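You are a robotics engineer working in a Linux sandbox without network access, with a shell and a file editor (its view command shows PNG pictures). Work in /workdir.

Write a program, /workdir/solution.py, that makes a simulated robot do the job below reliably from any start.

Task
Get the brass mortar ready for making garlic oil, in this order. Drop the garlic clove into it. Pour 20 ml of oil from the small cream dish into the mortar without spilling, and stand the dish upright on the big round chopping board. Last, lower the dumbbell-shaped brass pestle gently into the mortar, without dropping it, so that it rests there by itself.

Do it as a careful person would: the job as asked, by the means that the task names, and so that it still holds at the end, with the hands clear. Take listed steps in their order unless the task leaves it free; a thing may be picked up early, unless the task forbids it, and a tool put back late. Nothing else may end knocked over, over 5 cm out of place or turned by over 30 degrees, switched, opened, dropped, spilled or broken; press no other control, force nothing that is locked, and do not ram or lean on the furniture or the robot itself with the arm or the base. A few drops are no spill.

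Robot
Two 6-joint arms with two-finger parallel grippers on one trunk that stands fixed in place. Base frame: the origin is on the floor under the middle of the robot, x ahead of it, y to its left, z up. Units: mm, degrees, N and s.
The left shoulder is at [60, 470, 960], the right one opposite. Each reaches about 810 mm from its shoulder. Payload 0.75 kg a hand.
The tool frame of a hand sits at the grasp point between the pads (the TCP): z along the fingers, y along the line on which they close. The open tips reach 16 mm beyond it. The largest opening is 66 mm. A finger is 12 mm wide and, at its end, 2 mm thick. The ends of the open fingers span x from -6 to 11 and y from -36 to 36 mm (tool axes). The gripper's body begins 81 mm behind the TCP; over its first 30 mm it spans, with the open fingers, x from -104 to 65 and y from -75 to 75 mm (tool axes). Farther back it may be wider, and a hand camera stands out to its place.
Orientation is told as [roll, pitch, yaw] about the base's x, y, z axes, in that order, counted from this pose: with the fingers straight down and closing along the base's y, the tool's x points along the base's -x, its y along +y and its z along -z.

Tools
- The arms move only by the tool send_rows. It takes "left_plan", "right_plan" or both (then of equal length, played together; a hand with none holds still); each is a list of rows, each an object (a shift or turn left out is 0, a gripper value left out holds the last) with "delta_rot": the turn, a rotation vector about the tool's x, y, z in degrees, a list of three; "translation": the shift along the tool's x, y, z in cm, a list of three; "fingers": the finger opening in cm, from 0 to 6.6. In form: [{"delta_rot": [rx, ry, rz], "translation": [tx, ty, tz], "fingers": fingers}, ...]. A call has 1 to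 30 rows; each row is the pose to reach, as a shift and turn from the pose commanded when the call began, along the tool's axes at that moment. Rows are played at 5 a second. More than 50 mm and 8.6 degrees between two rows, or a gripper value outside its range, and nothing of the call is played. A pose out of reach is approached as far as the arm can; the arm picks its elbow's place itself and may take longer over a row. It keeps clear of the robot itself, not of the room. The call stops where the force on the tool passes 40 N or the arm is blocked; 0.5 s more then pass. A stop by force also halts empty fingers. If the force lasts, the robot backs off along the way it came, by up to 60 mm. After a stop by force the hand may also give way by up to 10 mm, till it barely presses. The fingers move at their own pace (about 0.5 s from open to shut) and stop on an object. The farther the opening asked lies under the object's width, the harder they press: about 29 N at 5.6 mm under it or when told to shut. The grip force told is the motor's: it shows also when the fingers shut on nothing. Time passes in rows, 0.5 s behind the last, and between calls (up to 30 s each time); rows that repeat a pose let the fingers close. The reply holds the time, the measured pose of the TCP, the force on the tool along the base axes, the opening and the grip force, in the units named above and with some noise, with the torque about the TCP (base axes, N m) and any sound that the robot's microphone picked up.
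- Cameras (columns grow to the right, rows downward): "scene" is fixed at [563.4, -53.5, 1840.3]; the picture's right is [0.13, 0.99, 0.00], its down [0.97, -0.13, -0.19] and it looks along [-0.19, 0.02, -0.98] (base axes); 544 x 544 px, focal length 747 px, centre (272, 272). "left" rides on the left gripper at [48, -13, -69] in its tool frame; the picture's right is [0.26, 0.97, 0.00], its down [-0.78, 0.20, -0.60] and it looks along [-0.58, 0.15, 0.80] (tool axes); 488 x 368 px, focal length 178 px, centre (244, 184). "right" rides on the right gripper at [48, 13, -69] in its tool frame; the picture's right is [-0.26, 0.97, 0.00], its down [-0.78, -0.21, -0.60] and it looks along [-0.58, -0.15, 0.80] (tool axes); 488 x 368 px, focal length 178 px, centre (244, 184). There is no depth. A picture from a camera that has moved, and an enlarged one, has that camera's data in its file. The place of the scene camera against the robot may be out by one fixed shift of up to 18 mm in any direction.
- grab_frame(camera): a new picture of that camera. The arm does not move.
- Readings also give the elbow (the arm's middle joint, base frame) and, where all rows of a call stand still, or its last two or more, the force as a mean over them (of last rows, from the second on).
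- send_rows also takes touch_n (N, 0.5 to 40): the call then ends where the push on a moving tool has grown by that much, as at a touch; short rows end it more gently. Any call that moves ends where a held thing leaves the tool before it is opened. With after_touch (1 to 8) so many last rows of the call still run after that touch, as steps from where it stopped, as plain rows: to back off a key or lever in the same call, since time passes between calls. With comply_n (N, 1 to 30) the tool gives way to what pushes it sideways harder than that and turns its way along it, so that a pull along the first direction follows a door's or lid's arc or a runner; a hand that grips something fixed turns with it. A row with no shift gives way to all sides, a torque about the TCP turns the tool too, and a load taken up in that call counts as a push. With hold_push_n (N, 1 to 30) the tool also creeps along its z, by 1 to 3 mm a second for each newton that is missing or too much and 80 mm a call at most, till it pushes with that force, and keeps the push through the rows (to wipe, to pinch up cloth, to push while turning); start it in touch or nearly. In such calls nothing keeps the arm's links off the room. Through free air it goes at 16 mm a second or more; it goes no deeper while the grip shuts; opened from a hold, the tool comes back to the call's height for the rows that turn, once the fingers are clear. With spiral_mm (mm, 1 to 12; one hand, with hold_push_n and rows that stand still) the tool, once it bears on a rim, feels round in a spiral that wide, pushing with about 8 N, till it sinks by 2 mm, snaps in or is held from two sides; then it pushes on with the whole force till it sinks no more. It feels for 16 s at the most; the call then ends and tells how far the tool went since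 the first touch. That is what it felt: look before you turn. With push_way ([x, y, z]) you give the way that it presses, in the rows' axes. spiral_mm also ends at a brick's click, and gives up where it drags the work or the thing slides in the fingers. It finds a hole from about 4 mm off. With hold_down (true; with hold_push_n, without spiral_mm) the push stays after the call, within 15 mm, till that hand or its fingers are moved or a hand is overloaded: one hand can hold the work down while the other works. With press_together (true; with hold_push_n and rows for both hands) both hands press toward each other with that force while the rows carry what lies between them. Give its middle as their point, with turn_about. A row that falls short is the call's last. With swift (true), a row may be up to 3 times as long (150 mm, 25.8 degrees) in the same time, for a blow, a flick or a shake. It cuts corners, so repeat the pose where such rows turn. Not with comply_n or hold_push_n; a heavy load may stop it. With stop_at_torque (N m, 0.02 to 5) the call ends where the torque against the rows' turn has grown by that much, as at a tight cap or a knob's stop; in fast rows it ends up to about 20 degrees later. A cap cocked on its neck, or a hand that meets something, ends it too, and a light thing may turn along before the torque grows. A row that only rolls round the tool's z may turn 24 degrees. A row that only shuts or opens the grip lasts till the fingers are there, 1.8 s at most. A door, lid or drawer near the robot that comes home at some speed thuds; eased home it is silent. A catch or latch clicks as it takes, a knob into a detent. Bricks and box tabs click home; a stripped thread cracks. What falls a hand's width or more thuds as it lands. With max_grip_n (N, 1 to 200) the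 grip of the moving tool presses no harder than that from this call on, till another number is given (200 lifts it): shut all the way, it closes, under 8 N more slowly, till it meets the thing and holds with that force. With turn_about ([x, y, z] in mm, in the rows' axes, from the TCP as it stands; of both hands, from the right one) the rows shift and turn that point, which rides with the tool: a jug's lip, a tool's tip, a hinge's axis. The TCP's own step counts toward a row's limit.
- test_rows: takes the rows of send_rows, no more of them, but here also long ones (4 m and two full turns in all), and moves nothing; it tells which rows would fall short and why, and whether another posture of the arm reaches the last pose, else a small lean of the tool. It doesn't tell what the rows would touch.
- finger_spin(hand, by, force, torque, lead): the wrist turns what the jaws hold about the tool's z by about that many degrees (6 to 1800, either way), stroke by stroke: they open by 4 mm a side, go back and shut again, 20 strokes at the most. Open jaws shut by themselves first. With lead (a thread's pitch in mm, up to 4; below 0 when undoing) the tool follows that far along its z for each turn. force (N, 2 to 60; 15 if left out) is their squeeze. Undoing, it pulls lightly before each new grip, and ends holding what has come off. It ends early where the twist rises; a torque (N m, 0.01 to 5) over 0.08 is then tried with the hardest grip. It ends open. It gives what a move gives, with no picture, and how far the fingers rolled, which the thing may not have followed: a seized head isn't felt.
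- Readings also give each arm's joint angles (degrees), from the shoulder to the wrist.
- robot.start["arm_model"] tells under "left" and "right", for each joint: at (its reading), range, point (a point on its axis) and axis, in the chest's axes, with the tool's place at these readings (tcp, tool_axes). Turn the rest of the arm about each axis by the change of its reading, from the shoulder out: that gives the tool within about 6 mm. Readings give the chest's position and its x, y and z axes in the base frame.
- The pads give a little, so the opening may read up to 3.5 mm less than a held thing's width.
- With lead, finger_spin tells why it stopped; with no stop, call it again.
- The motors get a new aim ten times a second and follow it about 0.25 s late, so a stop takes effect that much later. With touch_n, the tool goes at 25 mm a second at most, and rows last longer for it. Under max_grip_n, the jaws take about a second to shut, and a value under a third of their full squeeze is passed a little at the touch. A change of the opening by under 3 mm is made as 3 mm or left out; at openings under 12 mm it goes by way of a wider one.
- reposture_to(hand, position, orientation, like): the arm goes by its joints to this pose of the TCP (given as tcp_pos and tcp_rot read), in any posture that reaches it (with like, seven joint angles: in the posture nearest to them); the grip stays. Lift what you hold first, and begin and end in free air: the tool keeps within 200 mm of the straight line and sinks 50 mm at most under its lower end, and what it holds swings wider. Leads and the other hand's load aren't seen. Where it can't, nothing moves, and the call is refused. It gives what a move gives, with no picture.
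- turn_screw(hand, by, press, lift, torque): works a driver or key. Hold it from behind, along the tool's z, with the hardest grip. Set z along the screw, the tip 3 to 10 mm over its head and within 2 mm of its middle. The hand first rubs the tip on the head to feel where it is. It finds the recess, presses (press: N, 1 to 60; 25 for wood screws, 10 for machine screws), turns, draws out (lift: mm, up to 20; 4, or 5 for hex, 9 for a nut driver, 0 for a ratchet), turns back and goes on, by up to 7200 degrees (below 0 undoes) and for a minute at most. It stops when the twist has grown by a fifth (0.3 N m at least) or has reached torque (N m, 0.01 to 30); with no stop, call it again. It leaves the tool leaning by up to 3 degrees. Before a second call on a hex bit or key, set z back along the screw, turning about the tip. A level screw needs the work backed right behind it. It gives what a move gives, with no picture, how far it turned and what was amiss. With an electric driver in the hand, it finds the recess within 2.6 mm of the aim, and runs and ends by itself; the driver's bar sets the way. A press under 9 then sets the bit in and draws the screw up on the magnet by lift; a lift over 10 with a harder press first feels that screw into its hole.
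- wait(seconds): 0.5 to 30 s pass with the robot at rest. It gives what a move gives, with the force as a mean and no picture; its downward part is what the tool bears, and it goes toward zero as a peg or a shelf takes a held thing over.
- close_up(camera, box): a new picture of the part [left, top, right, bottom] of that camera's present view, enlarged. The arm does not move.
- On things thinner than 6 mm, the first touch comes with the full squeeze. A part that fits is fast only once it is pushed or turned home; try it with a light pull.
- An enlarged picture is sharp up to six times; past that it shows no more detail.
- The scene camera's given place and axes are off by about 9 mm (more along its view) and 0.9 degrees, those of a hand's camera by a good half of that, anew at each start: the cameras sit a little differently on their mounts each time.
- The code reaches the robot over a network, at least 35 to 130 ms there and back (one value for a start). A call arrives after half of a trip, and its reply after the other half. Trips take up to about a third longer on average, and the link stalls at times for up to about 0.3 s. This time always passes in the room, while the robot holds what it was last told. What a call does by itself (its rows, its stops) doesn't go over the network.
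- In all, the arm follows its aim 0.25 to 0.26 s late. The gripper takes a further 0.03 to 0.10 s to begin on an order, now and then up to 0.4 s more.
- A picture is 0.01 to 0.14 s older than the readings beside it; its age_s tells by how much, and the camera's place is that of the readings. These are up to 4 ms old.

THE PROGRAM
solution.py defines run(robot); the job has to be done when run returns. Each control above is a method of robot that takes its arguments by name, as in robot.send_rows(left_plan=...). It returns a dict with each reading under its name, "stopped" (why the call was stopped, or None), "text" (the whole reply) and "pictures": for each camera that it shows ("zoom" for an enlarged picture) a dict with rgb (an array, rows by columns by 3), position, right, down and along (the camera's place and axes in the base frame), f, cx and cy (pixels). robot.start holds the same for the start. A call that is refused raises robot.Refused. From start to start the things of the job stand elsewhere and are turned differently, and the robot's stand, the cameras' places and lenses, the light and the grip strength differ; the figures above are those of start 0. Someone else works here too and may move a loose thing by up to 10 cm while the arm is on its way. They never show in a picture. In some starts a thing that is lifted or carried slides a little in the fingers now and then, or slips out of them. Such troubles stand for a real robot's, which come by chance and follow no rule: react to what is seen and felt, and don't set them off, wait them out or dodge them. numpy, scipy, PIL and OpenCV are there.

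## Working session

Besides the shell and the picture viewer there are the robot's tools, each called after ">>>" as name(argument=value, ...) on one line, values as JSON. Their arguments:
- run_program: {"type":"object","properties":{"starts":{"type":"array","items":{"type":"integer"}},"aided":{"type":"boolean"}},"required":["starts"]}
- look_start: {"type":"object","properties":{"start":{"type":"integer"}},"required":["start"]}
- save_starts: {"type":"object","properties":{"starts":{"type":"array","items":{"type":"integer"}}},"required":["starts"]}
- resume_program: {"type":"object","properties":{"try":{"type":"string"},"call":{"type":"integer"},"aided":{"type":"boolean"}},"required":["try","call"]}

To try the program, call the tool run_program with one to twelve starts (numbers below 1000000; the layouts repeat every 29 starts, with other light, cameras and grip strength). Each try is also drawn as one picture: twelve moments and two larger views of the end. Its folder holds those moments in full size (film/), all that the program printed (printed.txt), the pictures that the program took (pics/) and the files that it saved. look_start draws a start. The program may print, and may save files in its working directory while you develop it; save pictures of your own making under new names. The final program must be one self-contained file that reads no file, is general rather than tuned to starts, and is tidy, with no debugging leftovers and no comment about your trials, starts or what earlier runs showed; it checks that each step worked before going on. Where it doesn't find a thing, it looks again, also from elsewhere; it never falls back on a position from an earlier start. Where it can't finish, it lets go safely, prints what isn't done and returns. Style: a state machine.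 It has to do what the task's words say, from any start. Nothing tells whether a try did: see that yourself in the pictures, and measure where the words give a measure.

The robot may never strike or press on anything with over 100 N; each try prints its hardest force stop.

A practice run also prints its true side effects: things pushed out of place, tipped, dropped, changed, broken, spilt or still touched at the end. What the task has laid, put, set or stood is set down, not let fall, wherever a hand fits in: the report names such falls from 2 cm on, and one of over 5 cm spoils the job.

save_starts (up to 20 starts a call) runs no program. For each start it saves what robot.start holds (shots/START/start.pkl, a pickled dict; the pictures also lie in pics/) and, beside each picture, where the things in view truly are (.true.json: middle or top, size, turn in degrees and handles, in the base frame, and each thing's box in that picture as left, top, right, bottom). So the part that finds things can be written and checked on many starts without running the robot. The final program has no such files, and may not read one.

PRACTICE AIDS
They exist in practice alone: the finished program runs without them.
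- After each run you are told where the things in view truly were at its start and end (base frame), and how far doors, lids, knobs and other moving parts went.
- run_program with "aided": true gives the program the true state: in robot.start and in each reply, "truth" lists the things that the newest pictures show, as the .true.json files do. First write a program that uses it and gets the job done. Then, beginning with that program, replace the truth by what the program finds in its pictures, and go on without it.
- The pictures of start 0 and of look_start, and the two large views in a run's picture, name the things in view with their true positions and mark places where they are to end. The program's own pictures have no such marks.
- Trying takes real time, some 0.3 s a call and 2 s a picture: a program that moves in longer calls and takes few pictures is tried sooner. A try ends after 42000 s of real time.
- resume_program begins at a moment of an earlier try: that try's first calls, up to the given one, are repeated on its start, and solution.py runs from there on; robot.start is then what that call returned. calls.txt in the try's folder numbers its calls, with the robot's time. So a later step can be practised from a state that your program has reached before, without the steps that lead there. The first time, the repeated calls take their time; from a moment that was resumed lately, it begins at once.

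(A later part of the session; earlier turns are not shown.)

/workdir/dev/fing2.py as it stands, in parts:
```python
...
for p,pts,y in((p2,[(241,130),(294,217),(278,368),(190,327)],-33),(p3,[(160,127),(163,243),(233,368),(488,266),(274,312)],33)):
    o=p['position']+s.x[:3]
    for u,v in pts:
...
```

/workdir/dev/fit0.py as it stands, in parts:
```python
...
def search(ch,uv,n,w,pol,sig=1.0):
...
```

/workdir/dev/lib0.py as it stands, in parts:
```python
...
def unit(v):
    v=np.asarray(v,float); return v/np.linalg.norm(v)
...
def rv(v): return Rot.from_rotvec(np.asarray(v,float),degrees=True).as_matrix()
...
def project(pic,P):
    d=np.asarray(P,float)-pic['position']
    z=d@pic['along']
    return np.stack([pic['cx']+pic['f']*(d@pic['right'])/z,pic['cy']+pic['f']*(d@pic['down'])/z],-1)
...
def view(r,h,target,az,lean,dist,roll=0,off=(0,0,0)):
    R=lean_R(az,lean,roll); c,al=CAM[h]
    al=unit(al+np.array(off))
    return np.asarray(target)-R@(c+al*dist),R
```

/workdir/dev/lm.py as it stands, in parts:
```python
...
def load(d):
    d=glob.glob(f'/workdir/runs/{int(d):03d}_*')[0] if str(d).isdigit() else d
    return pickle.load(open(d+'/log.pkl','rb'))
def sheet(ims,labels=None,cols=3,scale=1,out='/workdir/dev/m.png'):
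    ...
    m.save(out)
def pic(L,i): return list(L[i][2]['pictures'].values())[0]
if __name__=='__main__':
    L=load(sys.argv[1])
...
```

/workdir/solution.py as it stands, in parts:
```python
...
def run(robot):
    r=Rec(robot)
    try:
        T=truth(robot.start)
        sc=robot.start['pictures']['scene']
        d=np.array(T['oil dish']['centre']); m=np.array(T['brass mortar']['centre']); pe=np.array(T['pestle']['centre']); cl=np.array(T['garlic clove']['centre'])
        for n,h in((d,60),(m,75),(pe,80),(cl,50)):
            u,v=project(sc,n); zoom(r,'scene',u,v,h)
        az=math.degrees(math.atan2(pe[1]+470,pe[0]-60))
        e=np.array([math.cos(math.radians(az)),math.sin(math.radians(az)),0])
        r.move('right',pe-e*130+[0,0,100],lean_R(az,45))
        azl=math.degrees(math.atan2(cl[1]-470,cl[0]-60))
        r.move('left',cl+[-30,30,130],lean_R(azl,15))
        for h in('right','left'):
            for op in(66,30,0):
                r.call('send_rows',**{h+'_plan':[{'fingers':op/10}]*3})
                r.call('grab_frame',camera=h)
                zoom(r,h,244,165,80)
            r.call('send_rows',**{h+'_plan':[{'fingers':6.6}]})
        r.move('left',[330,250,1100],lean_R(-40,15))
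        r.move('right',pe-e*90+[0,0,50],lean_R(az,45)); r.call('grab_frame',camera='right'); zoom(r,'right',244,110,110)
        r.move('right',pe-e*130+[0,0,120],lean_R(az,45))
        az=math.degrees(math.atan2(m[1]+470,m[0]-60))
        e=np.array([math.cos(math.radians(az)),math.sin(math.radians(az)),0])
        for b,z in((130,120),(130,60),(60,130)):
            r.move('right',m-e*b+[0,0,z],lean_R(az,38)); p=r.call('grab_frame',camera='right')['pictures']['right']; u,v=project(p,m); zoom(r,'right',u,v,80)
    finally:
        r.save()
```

View /workdir/dev/m.png

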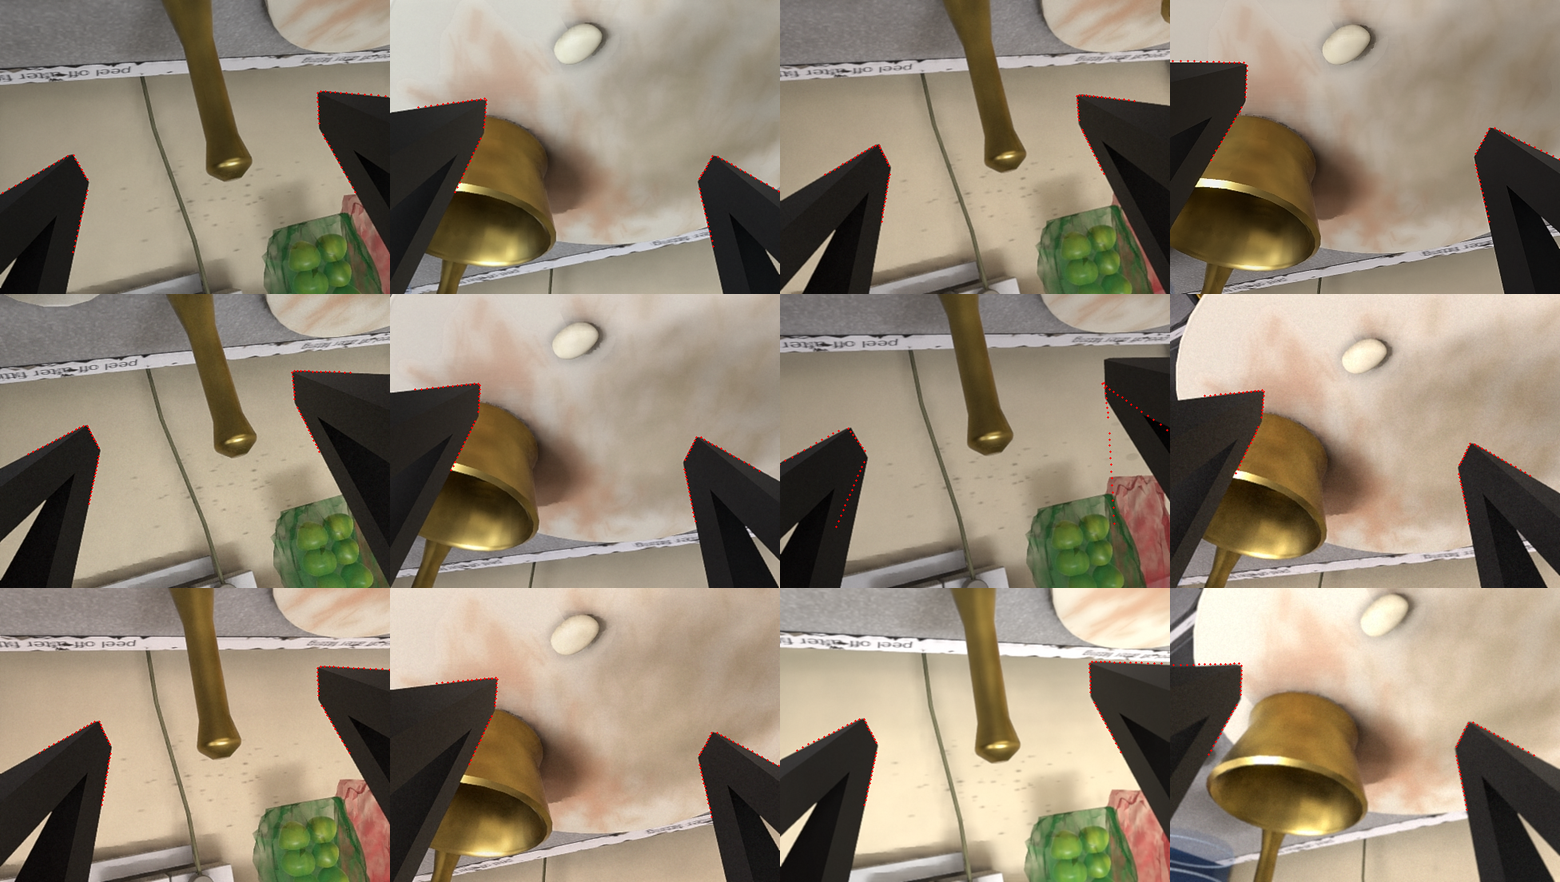

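```bash
cd /workdir/dev; cat > fing4.py <<'E'
from fing import *
exec(open('fing3.py').read().split('def model')[0])
def model(g,op):
    A=np.array([g[0],g[1],g[2]]);B=np.array([g[3],g[4],16]);C=np.array([g[3],g[5],16]);D=np.array([g[6],g[7],-10]);F=np.array([g[8],g[9],-10])
    P=[];T=[];O=[]
    for s in(-1,1):
        m=np.array([1,s,1.]); o=np.array([0,op/2,0])
        segs=[(C,F,14)]
        if op>50: segs+=[(A,B,8),(A,D,14)]
        elif op>20: segs+=[(A,D,10)]
        for a,b,n in segs:
            f=np.linspace(.12,.9,n)[:,None]
            P.append((a+(b-a)*f+o)*m); T.append(np.tile(unit(b-a)*m,(n,1))); O.append(np.tile((np.array([8,3,0])+o)*m,(n,1)))
    return np.vstack(P),np.vstack(T),np.vstack(O)
def tr(P,x): return (P-[0,0,16])@rv(x[3:]).T+[0,0,16]-x[:3]
g=np.array([-2.9,.4,16,7.9,.4,-1,-7.3,.4,13.8,9]); X=np.zeros((12,6))
X[:,:3]=np.array([[-7,-1.3,7.1],[-2.5,-3.7,1.5],[3.2,-.3,-14.2],[-10.3,2,1.9],[-5,.8,-12.3],[-1.6,-1.3,-5],[-10,-2,9],[1.9,-.5,-7.4],[-4.5,-4.4,-6.1],[-3,-5.9,-4.4],[-7.8,-1.7,-3.5],[-5.1,3.3,-2.1]])+[2.5,0,0]
for it,w in enumerate((20,20,10,10,5,3,3)):
    obs=[]
    for k,p,op,ch in data:
        P,T,O=model(g,op); uv=project(p,tr(P,X[k])); d=project(p,tr(P+T*.1,X[k]))-uv
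        n=np.stack([d[:,1],-d[:,0]],1); n/=np.linalg.norm(n,axis=1)[:,None]
        n*=np.sign(np.sum((uv-project(p,tr(O,X[k])))*n,1))[:,None]
        q,s=search(ch,uv,n,w,1); obs.append((q,n,s>6))
    def res(z):
        g=z[:10]; X=z[10:].reshape(12,6)
        r=[np.sum((project(p,tr(model(g,op)[0],X[k]))-q)*n,1)[ok] for (k,p,op,ch),(q,n,ok) in zip(data,obs)]
        return np.concatenate(r+[(X[:,:3]/6*.3).ravel(),(X[:,3:]/.4*.3).ravel(),[(g[2]-16)*.3]])
    s=least_squares(res,np.r_[g,X.ravel()],loss='cauchy',f_scale=max(w/8,.5),max_nfev=25); g=s.x[:10]; X=s.x[10:].reshape(12,6)
    print(w,g.round(2),np.median(np.abs(s.fun)).round(2))
print(X.round(1),X.mean(0).round(1))
E
python3 fing4.py;  python3 - <<'E'
import sys; sys.path.insert(0,'/workdir/dev')
from lm import *
L=load('/workdir/runs/005_start1');M=load('/workdir/runs/005_start13')
sheet([pic(L,i)['rgb'] for i in(29,30,34,36,37,40)]+[pic(M,i)['rgb'] for i in(2,3,4)],cols=3,scale=.9)
E
```

```text
20 [-0.8   0.28 13.94  9.31  1.13 -1.12 -8.49  2.4  15.17  9.17] 0.49
20 [-0.68  0.16 13.05  9.19  1.41 -1.42 -9.25  2.85 14.94  8.9 ] 0.48
10 [-0.56  0.16 13.98  9.46  1.06 -1.17 -8.27  2.17 15.08  9.44] 0.37
10 [-0.53  0.16 14.25  9.53  0.92 -0.96 -8.31  2.16 15.14  9.62] 0.37
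5 [-0.43  0.13 14.76  9.74  0.68 -0.79 -8.14  2.01 15.22  9.97] 0.28
3 [-0.42  0.13 14.83  9.8   0.65 -0.8  -8.22  2.05 15.22 10.08] 0.27
3 [-0.43  0.13 14.84  9.79  0.65 -0.79 -8.23  2.05 15.22 10.08] 0.26
[[ -2.4  -1.2   6.8   0.5  -0.1  -0.5]
 [  2.   -3.9   1.3  -0.3   0.1   0.3]
 [  7.8  -0.2 -14.7   1.   -0.2   0.2]
 [ -5.8   1.8   1.5  -0.8   0.3  -0. ]
 [ -0.6   0.9 -12.6  -0.2  -0.3  -0.8]
 [  2.9  -1.5  -5.4  -0.4   0.   -0.3]
 [ -7.6  -3.2   5.3   1.3   0.3  -0.5]
 [  6.4  -0.6  -7.7  -0.4  -0.6   0.4]
 [  0.2  -4.2  -6.6   0.6   0.1   0.4]
 [  1.5  -6.1  -4.7  -1.5   0.1  -0.6]
 [ -3.3  -1.4  -3.9   0.2   0.2   0.4]
 [ -0.5   3.2  -2.4  -0.2  -0.1  -0.1]] [ 0.  -1.4 -3.6 -0.  -0.  -0.1]
```

View /workdir/dev/m.png

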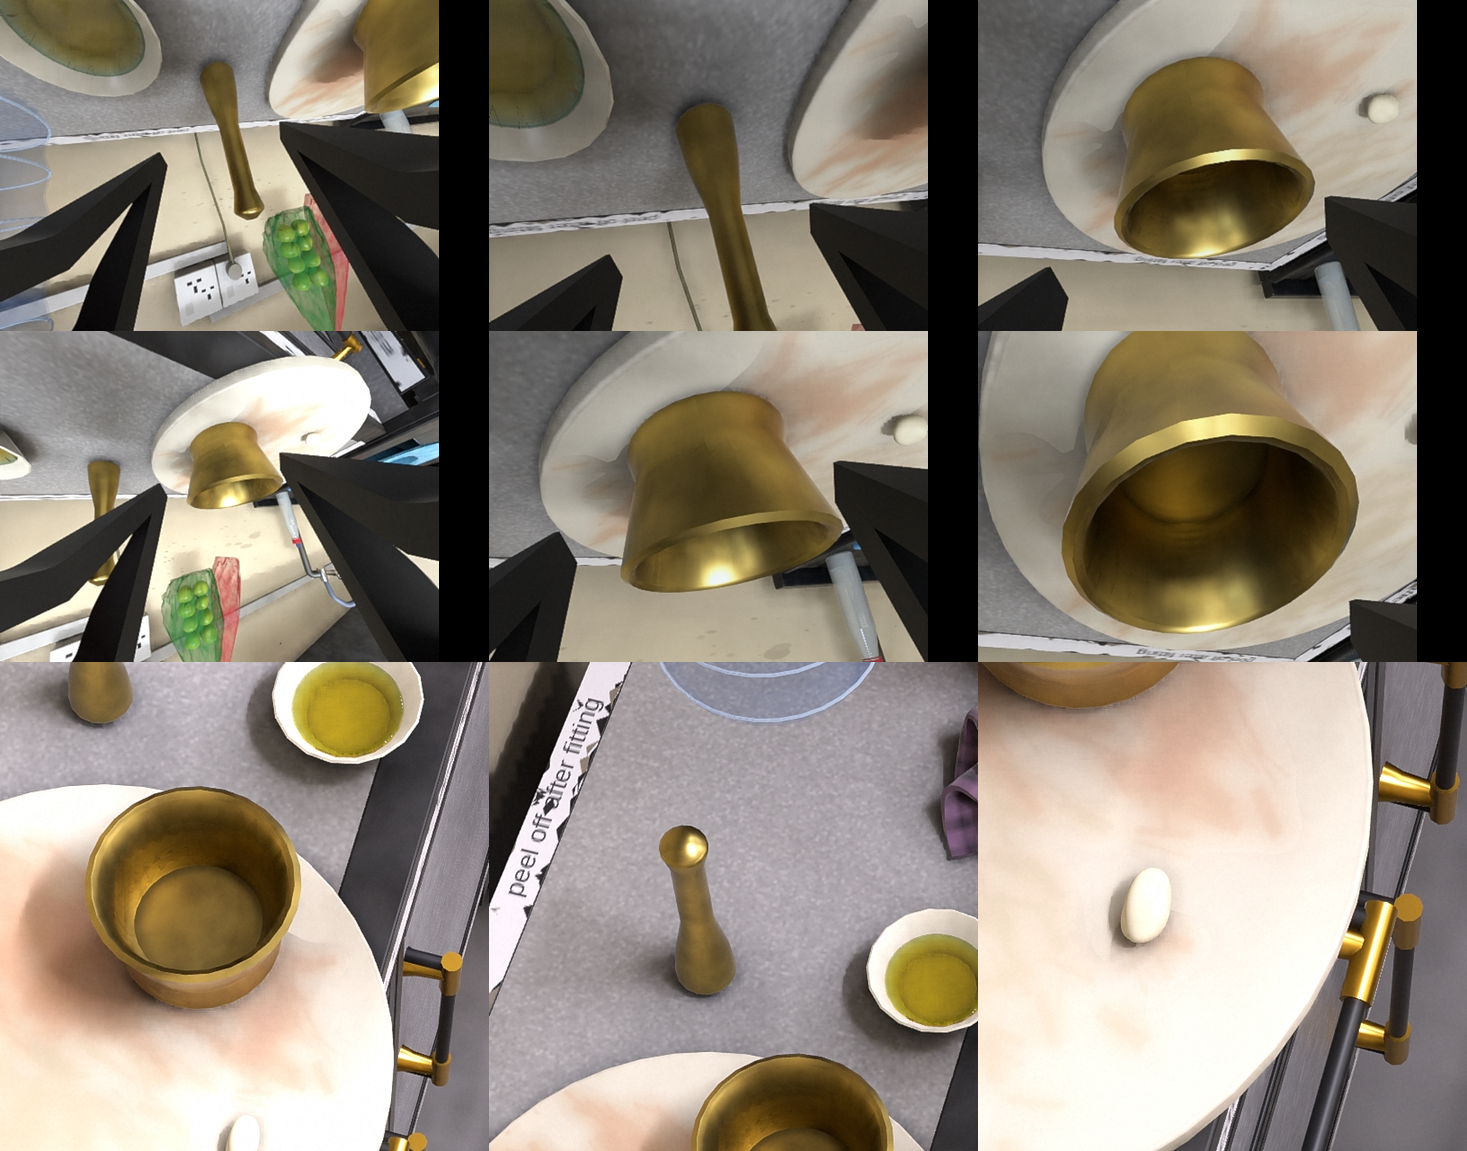

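```bash
cd /workdir; mkdir -p src; cat > src/a_core.py <<'E'
"""Gets a mortar ready for garlic oil: clove in, 20 ml of oil in, dish on the board, pestle in.

Things are found by fitting their known outlines to the pictures. The hands' readings are some
degrees off, so every grasp and every set-down is aimed by the camera of the hand that does it.
The oil is measured from the line where it meets the dish's wall. Units: mm, degrees, N, ml.
"""
import itertools
import math
from dataclasses import dataclass, replace

import cv2
import numpy as np
from scipy.ndimage import gaussian_filter1d
from scipy.spatial.transform import Rotation

UP = np.array([0.0, 0.0, 1.0])
FINGERS_DOWN = np.diag([-1.0, 1.0, -1.0])


# ---------------------------------------------------------------------------------- geometry

def unit(v):
    v = np.asarray(v, float)
    return v / np.maximum(np.linalg.norm(v, axis=-1, keepdims=True), 1e-9)


def turn(vector):
    """Rotation matrix of a rotation vector in degrees."""
    return Rotation.from_rotvec(np.asarray(vector, float), degrees=True).as_matrix()


def turn_vector(matrix):
    return Rotation.from_matrix(matrix).as_rotvec(degrees=True)


def angle_between(a, b):
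    return math.degrees(math.acos(np.clip(unit(a) @ unit(b), -1, 1)))


def aligning(a, b):
    """Smallest rotation that takes direction a to direction b."""
    return turn(unit(np.cross(a, b)) * angle_between(a, b))


def heading(azimuth):
    a = np.radians(azimuth)
    return np.stack([np.cos(a), np.sin(a), np.zeros_like(a)], -1)


def azimuth_of(v):
    return math.degrees(math.atan2(v[1], v[0]))


def wrapped(angle, period=360.0):
    return (angle + period / 2) % period - period / 2


def flat_distance(a, b):
    return np.linalg.norm((np.asarray(a) - b)[..., :2], axis=-1)


def leaning(azimuth, lean, roll=0.0):
    """Tool axes with the fingers leaning from straight down toward an azimuth."""
    return turn(UP * azimuth) @ turn([0, -lean, 0]) @ FINGERS_DOWN @ turn([0, 0, roll])


def grid(xs, ys, zs):
    return np.array(list(itertools.product(xs, ys, zs)), float)


def steps(reach, step):
    count = int(reach // step)
    return np.arange(-count, count + 1) * float(step)


class Pose:
    """A place p and axes R."""

    def __init__(self, p=(0, 0, 0), R=None):
        self.p = np.array(p, float)
        self.R = np.eye(3) if R is None else np.array(R, float)

    def __matmul__(self, other):
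        return Pose(self.outer(other.p), self.R @ other.R)

    def inverse(self):
        return Pose(-self.p @ self.R, self.R.T)

    def outer(self, points):
        return np.asarray(points, float) @ self.R.T + self.p

    def inner(self, points):
        return (np.asarray(points, float) - self.p) @ self.R

    def shifted(self, shift):
        return Pose(self.p + shift, self.R)

    def turned(self, rotation, pivot):
        return Pose(pivot + rotation @ (self.p - pivot), rotation @ self.R)

    def toward(self, other, share):
        rotation = turn(turn_vector(other.R @ self.R.T) * share)
        return Pose(self.p + (other.p - self.p) * share, rotation @ self.R)

    def upright(self):
        return Pose(self.p, aligning(self.axis, UP) @ self.R)

    @property
    def axis(self):
        return self.R[:, 2]


# ------------------------------------------------------------------------------------ shapes
# outline(eye) gives points of the outline seen from eye, and their outward normals square to
# the line of sight, all in the shape's own frame.

def square_to_sight(points, tangents, outward, eye):
    normals = unit(np.cross(points - eye, tangents))
    return normals * np.sign(np.sum(normals * outward, -1))[:, None]


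def ring(radius, height, count):
    out = heading(np.arange(count) * 360.0 / count)
    return out * radius + UP * height, np.cross(UP, out), out


class Revolved:
    """A turned solid, from (radius, height) pairs, bottom to top."""

    def __init__(self, profile, spacing):
        self.profile = np.array(profile, float)
        self.spacing = spacing
        self.radius, self.height = self.profile.max(0)
        self.levels = np.linspace(0, self.height, 60)
        self.radii = np.interp(self.levels, self.profile[:, 1], self.profile[:, 0])

    def hides(self, eye, points):
        """Whether the lines of sight through the points meet the solid."""
        sight = points - eye
        rise = np.where(np.abs(sight[:, 2:]) < 1e-6, 1e-6, sight[:, 2:])
        share = (self.levels - eye[2]) / rise
        spread = np.hypot(eye[0] + share * sight[:, :1], eye[1] + share * sight[:, 1:2])
        return np.any((spread < self.radii) & (share > 0), 1)

    def outline(self, eye):
        corners = np.vstack([[0, 0], self.profile, [0, self.height]])
        runs = np.diff(corners, axis=0)
        faces = unit(runs[:, ::-1] * [1, -1])
        away, bearing = math.hypot(eye[0], eye[1]), azimuth_of(eye)
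        parts = []
        for k in range(1, len(corners) - 1):
            radius, height = corners[k]
            points, tangents, out = ring(radius, height, max(12, int(6.3 * radius / self.spacing)))
            sides = [out * face[0] + UP * face[1] for face in faces[k - 1:k + 1]]
            facing = [np.sum(side * (eye - points), 1) for side in sides]
            keep = facing[0] * facing[1] < 0
            parts.append((points[keep], tangents[keep], (sides[0] + sides[1])[keep]))
            if faces[k][0] < 0.05:
                continue
            cosine = (radius - faces[k][1] * (eye[2] - height) / faces[k][0]) / max(away, 1e-6)
            if abs(cosine) < 1:
                count = max(1, round(np.linalg.norm(runs[k]) / self.spacing))
                along = corners[k] + np.outer((np.arange(count) + 0.5) / count, runs[k])
                for side in (-1, 1):
                    out = heading(bearing + side * math.degrees(math.acos(cosine)))
                    parts.append((along[:, :1] * out + along[:, 1:] * UP,
                                  np.tile(runs[k][0] * out + runs[k][1] * UP, (count, 1)),
                                  np.tile(faces[k][0] * out + faces[k][1] * UP, (count, 1))))
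        points, tangents, outward = (np.vstack(column) for column in zip(*parts))
        normals = square_to_sight(points, tangents, outward, eye)
        free = ~self.hides(eye, points + normals)
        return points[free], normals[free]


class Ellipsoid:
    def __init__(self, half_axes):
        self.half_axes = np.array(half_axes, float)

    def outline(self, eye):
        eye = eye / self.half_axes
        distance = np.linalg.norm(eye)
        points = ring(math.sqrt(1 - distance ** -2), 1 / distance, 48)[0] @ aligning(UP, eye).T
        return points * self.half_axes, unit(points / self.half_axes)


class Edges:
    """Straight edges, each given as start, end and outward direction."""

    def __init__(self, edges, count):
        start, end, outward = (np.repeat(np.array(column, float), count, 0) for column in zip(*edges))
        share = np.tile((np.arange(count) + 0.5) / count, len(edges))[:, None]
        self.points, self.tangents, self.outward = start + (end - start) * share, end - start, outward

    def outline(self, eye):
        return self.points, square_to_sight(self.points, self.tangents, self.outward, eye)


def polygon(radius, sides):
    corners = ring(radius, 0, sides)[0]
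    following = np.roll(corners, -1, 0)
    return Edges(list(zip(corners, following, corners + following)), 8)


def fingertips(opening):
    """The edges of both open fingers that a hand's camera sees, in the tool frame."""
    edges = []
    for side in (-1, 1):
        far, near, top, far_root, near_root = (
            (x, side * (opening / 2 + y), z) for x, y, z in
            ((-1.9, 0.1, 15), (8.3, 0.6, 16), (8.3, -0.8, 16), (-9.7, 2, -10), (13.7, 10, -10)))
        edges += [(far, near, (0, -side, 1)), (far, far_root, (-1, -side, 0)),
                  (top, near_root, (1, side, 0))]
    return Edges(edges, 12)


# ------------------------------------------------------------------------------------ vision

class View:
    """A picture with its camera, and channels that can be read at points in space."""

    def __init__(self, picture, shift=(0, 0, 0)):
        self.eye = np.array(picture["position"], float) + shift
        self.axes = np.array([picture[k] for k in ("right", "down", "along")], float)
        self.focal = float(picture["f"])
        self.centre = np.array([picture["cx"], picture["cy"]], float)
        self.rgb = np.asarray(picture["rgb"])
        self.size = np.array(self.rgb.shape[1::-1])
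        smooth = cv2.GaussianBlur(self.rgb.astype(np.float32), (0, 0), 0.7)
        red, green, blue = cv2.split(smooth)
        light = np.log(smooth.mean(2) + 40)
        hue = green / (red + 1)
        gold = np.clip((green - blue) / (green + 8) * 2.5 - 0.45, 0, 1)
        gold *= np.clip((hue - 0.5) * 10, 0, 1) * np.clip((1.15 - hue) * 10, 0, 1)
        self.channels = {"light": light, "dark": -light, "gold": gold}

    def pixels(self, points):
        local = (np.asarray(points, float) - self.eye) @ self.axes.T
        return self.centre + self.focal * local[..., :2] / np.maximum(local[..., 2:], 1.0)

    def read(self, channel, points):
        """Values at the points; NaN outside the picture and where it is masked."""
        uv = np.clip(self.pixels(points) - 0.5, -9, 9999).astype(np.float32).reshape(-1, 2)
        count = len(uv)
        uv = np.resize(uv, (count // 1024 + 1, 1024, 2))
        values = cv2.remap(self.channels[channel], uv, None, cv2.INTER_LINEAR,
                           borderMode=cv2.BORDER_CONSTANT, borderValue=math.nan)
        return values.ravel()[:count].reshape(np.shape(points)[:-1])

    def mask(self, points):
        """Blanks out the convex hull of the points."""
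        hull = cv2.convexHull(np.clip(self.pixels(points), -20000, 20000).astype(np.int32))
        covered = cv2.fillConvexPoly(np.zeros(self.rgb.shape[:2], np.uint8), hull, 1) > 0
        for values in self.channels.values():
            values[covered] = math.nan

    def outline(self, shape, pose):
        points, normals = shape.outline(pose.inner(self.eye))
        return pose.outer(points), normals @ pose.R.T

    def edges(self, channel, points, normals, width, either_way=False):
        """Offsets along the normals at which the channel falls most steeply, and the falls."""
        pixel = np.median(np.linalg.norm(points - self.eye, axis=1)) / self.focal
        step = max(width / 12, pixel / 2)
        offsets = steps(width + 4 * step, step)
        values = self.read(channel, points[:, None] + normals[:, None] * offsets[:, None])
        fall = -gaussian_filter1d(values, 1.3, axis=1, order=1, mode="nearest", truncate=2.5) * 4
        seen = ~np.isnan(fall[:, len(offsets) // 2])
        fall = np.nan_to_num(np.abs(fall) if either_way else fall)
        best = np.argmax((fall * np.exp(-0.5 * (offsets / width) ** 2))[:, 3:-3], 1) + 3
        before, peak, after = (fall[np.arange(len(best)), best + k] for k in (-1, 0, 1))
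        between = np.clip(0.5 * (before - after) / np.minimum(before - 2 * peak + after, -1e-9), -1, 1)
        return offsets[best] + between * step, np.where(seen, peak, math.nan)


def robust_solve(rows, targets, scale, prior_rows, prior_targets):
    """Least squares in which targets far beyond scale count little."""
    solution = np.zeros(rows.shape[1])
    for loosening in (4, 2, 1, 1, 1):
        weights = 1 / (1 + ((targets - rows @ solution) / (scale * loosening)) ** 2) / scale
        solution = np.linalg.lstsq(np.vstack([rows * weights[:, None], prior_rows]),
                                   np.concatenate([targets * weights, prior_targets]), rcond=None)[0]
    return solution


@dataclass(frozen=True)
class Model:
    """How a thing shows: its shape, the channel that falls at its outline, and how clearly."""
    shape: object
    channel: str
    least_fall: float
    tolerance: float
    either_way: bool = False


@dataclass
class Fit:
    pose: Pose
    agreement: float
    seen: float


def refine(view, model, pose, widths, shift_sd=(40, 40, 40), turn_sd=(4, 4, 0.01), prior=None):
    """Pulls a model onto the picture's edges; the sds tell how firmly the prior pose holds it."""
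    prior = prior or pose
    stiffness = np.diag(3 / np.concatenate([shift_sd, np.radians(turn_sd)]))
    for width in widths:
        points, normals = view.outline(model.shape, pose)
        if len(points) < 8:
            return Fit(pose, 0.0, 0.0)
        offsets, falls = view.edges(model.channel, points, normals, width, model.either_way)
        found = falls > model.least_fall
        rows = np.hstack([normals, np.cross(points - pose.p, normals)])
        back = np.concatenate([prior.p - pose.p, np.radians(turn_vector(prior.R @ pose.R.T))])
        change = robust_solve(rows[found], offsets[found], max(width / 5, model.tolerance / 2),
                              stiffness, stiffness @ back)
        pose = Pose(pose.p + change[:3], turn(np.degrees(change[3:])) @ pose.R)
    close = max(model.tolerance, 0.7 * np.linalg.norm(pose.p - view.eye) / view.focal)
    agreeing = found & (np.abs(offsets - rows @ change) < close)
    seen = ~np.isnan(falls)
    return Fit(pose, agreeing.sum() / max(seen.sum(), 1), seen.mean())


def contrast(view, channel, inside, outside, shifts, softness):
    """For each shift, how much higher the channel reads inside than outside, from -1 to 1."""
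    scores = []
    for chunk in np.array_split(shifts, len(shifts) // 2000 + 1):
        gain = view.read(channel, inside + chunk[:, None]) - view.read(channel, outside + chunk[:, None])
        seen = ~np.isnan(gain)
        scores.append(np.nansum(np.tanh(gain / softness), 1) / np.maximum(seen.sum(1), 0.6 * len(inside)))
    return np.concatenate(scores)


def peaks(shifts, scores, apart, count):
    """The best shifts that lie apart from each other."""
    scores = scores.copy()
    for _ in range(count):
        best = int(np.argmax(scores))
        if not np.isfinite(scores[best]):
            return
        yield shifts[best], scores[best]
        scores[flat_distance(shifts, shifts[best]) < apart] = -np.inf
E
cat > dev/shapes.py <<'E'
import sys; sys.path[:0]=['/workdir/dev','/workdir/src']
from a_core import *
from lm import load,pic,sheet
def rpy(r): return Rotation.from_euler('xyz',r,degrees=True).as_matrix()@FINGERS_DOWN
def overlay(v,items,s=1):
    im=cv2.resize(v.rgb,None,fx=s,fy=s,interpolation=cv2.INTER_CUBIC)
    for sh,po in items:
        for u,w in v.pixels(v.outline(sh,po)[0])*s:
            if abs(u)<9999 and abs(w)<9999: cv2.circle(im,(int(u),int(w)),1,(255,0,0),-1)
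    return im
def locate(v,m,pose,reach=36,widths=(8,6,4,3,2,2),**k):
    P,N=v.outline(m.shape,pose); sh=grid(steps(reach,3),steps(reach,3),steps(16,8))
    sc=contrast(v,m.channel,P-3*N,P+3*N,sh,.4)
    return refine(v,m,pose.shifted(sh[np.argmax(sc)]),widths,**k)
def fit_profile(name,prof,spacing,chan,obs,z0,free_z=(),iters=6):
    prof=np.array(prof,float); fits=None
    for it in range(iters):
        sh=Revolved(prof,spacing); m=Model(sh,chan,.1,.7)
        fits=[locate(v,m,Pose([c[0],c[1],z0])) if fits is None else refine(v,m,fits[i].pose,(3,2,2),prior=Pose([c[0],c[1],z0])) for i,(v,c) in enumerate(obs)]
        A=[];b=[];K=len(prof)
        for i,((v,c),f) in enumerate(zip(obs,fits)):
            P,N=v.outline(sh,f.pose); o,fall=v.edges(chan,P,N,4 if it<3 else 2); ok=fall>.1
            Pl=f.pose.inner(P); Nl=N@f.pose.R; nr=np.sum(unit(Pl*[1,1,0])*Nl,1)
            W=np.stack([np.interp(Pl[:,2],prof[:,1],np.eye(K)[k]) for k in range(K)],1)
            J=np.zeros((len(P),K+6*len(obs))); J[:,:K]=W*nr[:,None]; J[:,K+6*i:K+6*i+6]=np.hstack([N,np.cross(P-f.pose.p,N)])
            A.append(J[ok]); b.append(o[ok])
        pr=np.diag(np.r_[np.full(K,1/3),np.tile([.01,.01,.1,15,15,1e4],len(obs))]); pt=np.zeros(len(pr))
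        for i,f in enumerate(fits): pt[K+6*i+2]=.1*(z0-f.pose.p[2])
        x=robust_solve(np.vstack(A),np.concatenate(b),.6,pr,pt); prof[:,0]+=x[:K]
    print(name,prof.round(1).tolist()); print(' agree',np.round([f.agreement for f in fits],2)); print(' dz',np.round([f.pose.p[2]-z0 for f in fits],0))
    return sh,fits
if __name__=='__main__':
    Ls=[load(f'/workdir/runs/005_start{s}') for s in(1,3,5,7,13,4)]
    T=lambda L,n:[t for t in L[0][2]['truth'] if t['name']==n][0]['centre']
    ims=[]
    obs=[(View(pic(L,i)),T(L,'brass mortar')) for L in Ls for i in(2,34,37,40)]
    sh,f=fit_profile('mortar',[(45,0),(46,5),(44,15),(48,35),(52,55),(57,70),(59,74),(56,77)],4,'gold',obs,866)
    ims+=[overlay(obs[i][0],[(sh,f[i].pose)]) for i in(1,2,3)]
    obs=[(View(pic(L,i)),T(L,'pestle')) for L in Ls for i in(3,8,29,30)]
    sh,f=fit_profile('pestle',[(16,0),(20,6),(20.5,14),(18,35),(13,58),(11,80),(11,110),(11.5,140),(14,152),(15,159),(11,165),(3,168)],3,'gold',obs,850)
    ims+=[overlay(obs[i][0],[(sh,f[i].pose)]) for i in(2,3)]+[overlay(obs[16][0],[(sh,f[16].pose)])[100:468]]
    obs=[(View(pic(L,i)),T(L,'chopping board')) for L in Ls for i in(18,33,36)]+[(View(L[0][2]['pictures']['scene']),T(L,'chopping board')) for L in Ls]
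    sh,f=fit_profile('board',[(176,0),(178,3),(178,13),(175,16)],8,'light',obs,850)
    ims+=[overlay(obs[i][0],[(sh,f[i].pose)]) for i in(0,1,2)]
    sheet(ims)
E
cd dev; time python3 shapes.py
```

```text
mortar [[48.9, 0.0], [47.5, 5.0], [45.6, 15.0], [50.9, 35.0], [55.8, 55.0], [60.5, 70.0], [62.3, 74.0], [58.4, 77.0]]
 agree [0.99 0.92 0.94 0.83 0.98 0.93 0.78 0.86 1.   0.87 0.72 0.88 0.98 0.92
 0.89 0.81 0.97 0.92 0.9  0.85 0.97 0.89 0.86 0.83]
 dz [  1.   6.   8.   6.  -3. -11. -10. -10. -17. -12. -10. -12. -15.  -8.
  -6.  -4. -24. -10.  -9.  -8. -10.  -7.  -6.  -6.]
pestle [[11.7, 0.0], [17.9, 6.0], [17.7, 14.0], [15.9, 35.0], [11.0, 58.0], [9.4, 80.0], [9.7, 110.0], [9.8, 140.0], [13.0, 152.0], [14.8, 159.0], [10.1, 165.0], [4.8, 168.0]]
 agree [0.58 1.   0.99 0.97 0.4  1.   0.99 0.98 0.43 1.   1.   0.94 0.56 1.
 0.99 0.99 0.75 1.   0.67 0.93 0.38 1.   0.99 0.96]
 dz [  6.   4.   6.  11.   3. -11.  -8.  -3. -14. -13. -11.  -6.  -9. -12.
  -7.  -3. -28. -12. -18.  -3.  -2. -10.  -7.  -2.]
board [[176.4, 0.0], [177.7, 3.0], [177.7, 13.0], [175.7, 16.0]]
 agree [0.59 0.74 0.56 0.54 0.72 0.54 0.58 0.74 0.31 0.58 0.75 0.46 0.48 0.72
 0.47 0.46 0.7  0.45 0.88 0.93 0.89 0.9  0.82 0.94]
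 dz [  1.   9.   9.   6.  -9.  -9.   0. -10.   2.   2.  -7.  -4.  -3.  -7.
  -5. -11.  -0.   1.  12.   9.  -5.  -3.   0.  -1.]
real	0m10.944s
user	0m14.679s
sys	0m0.867s
```

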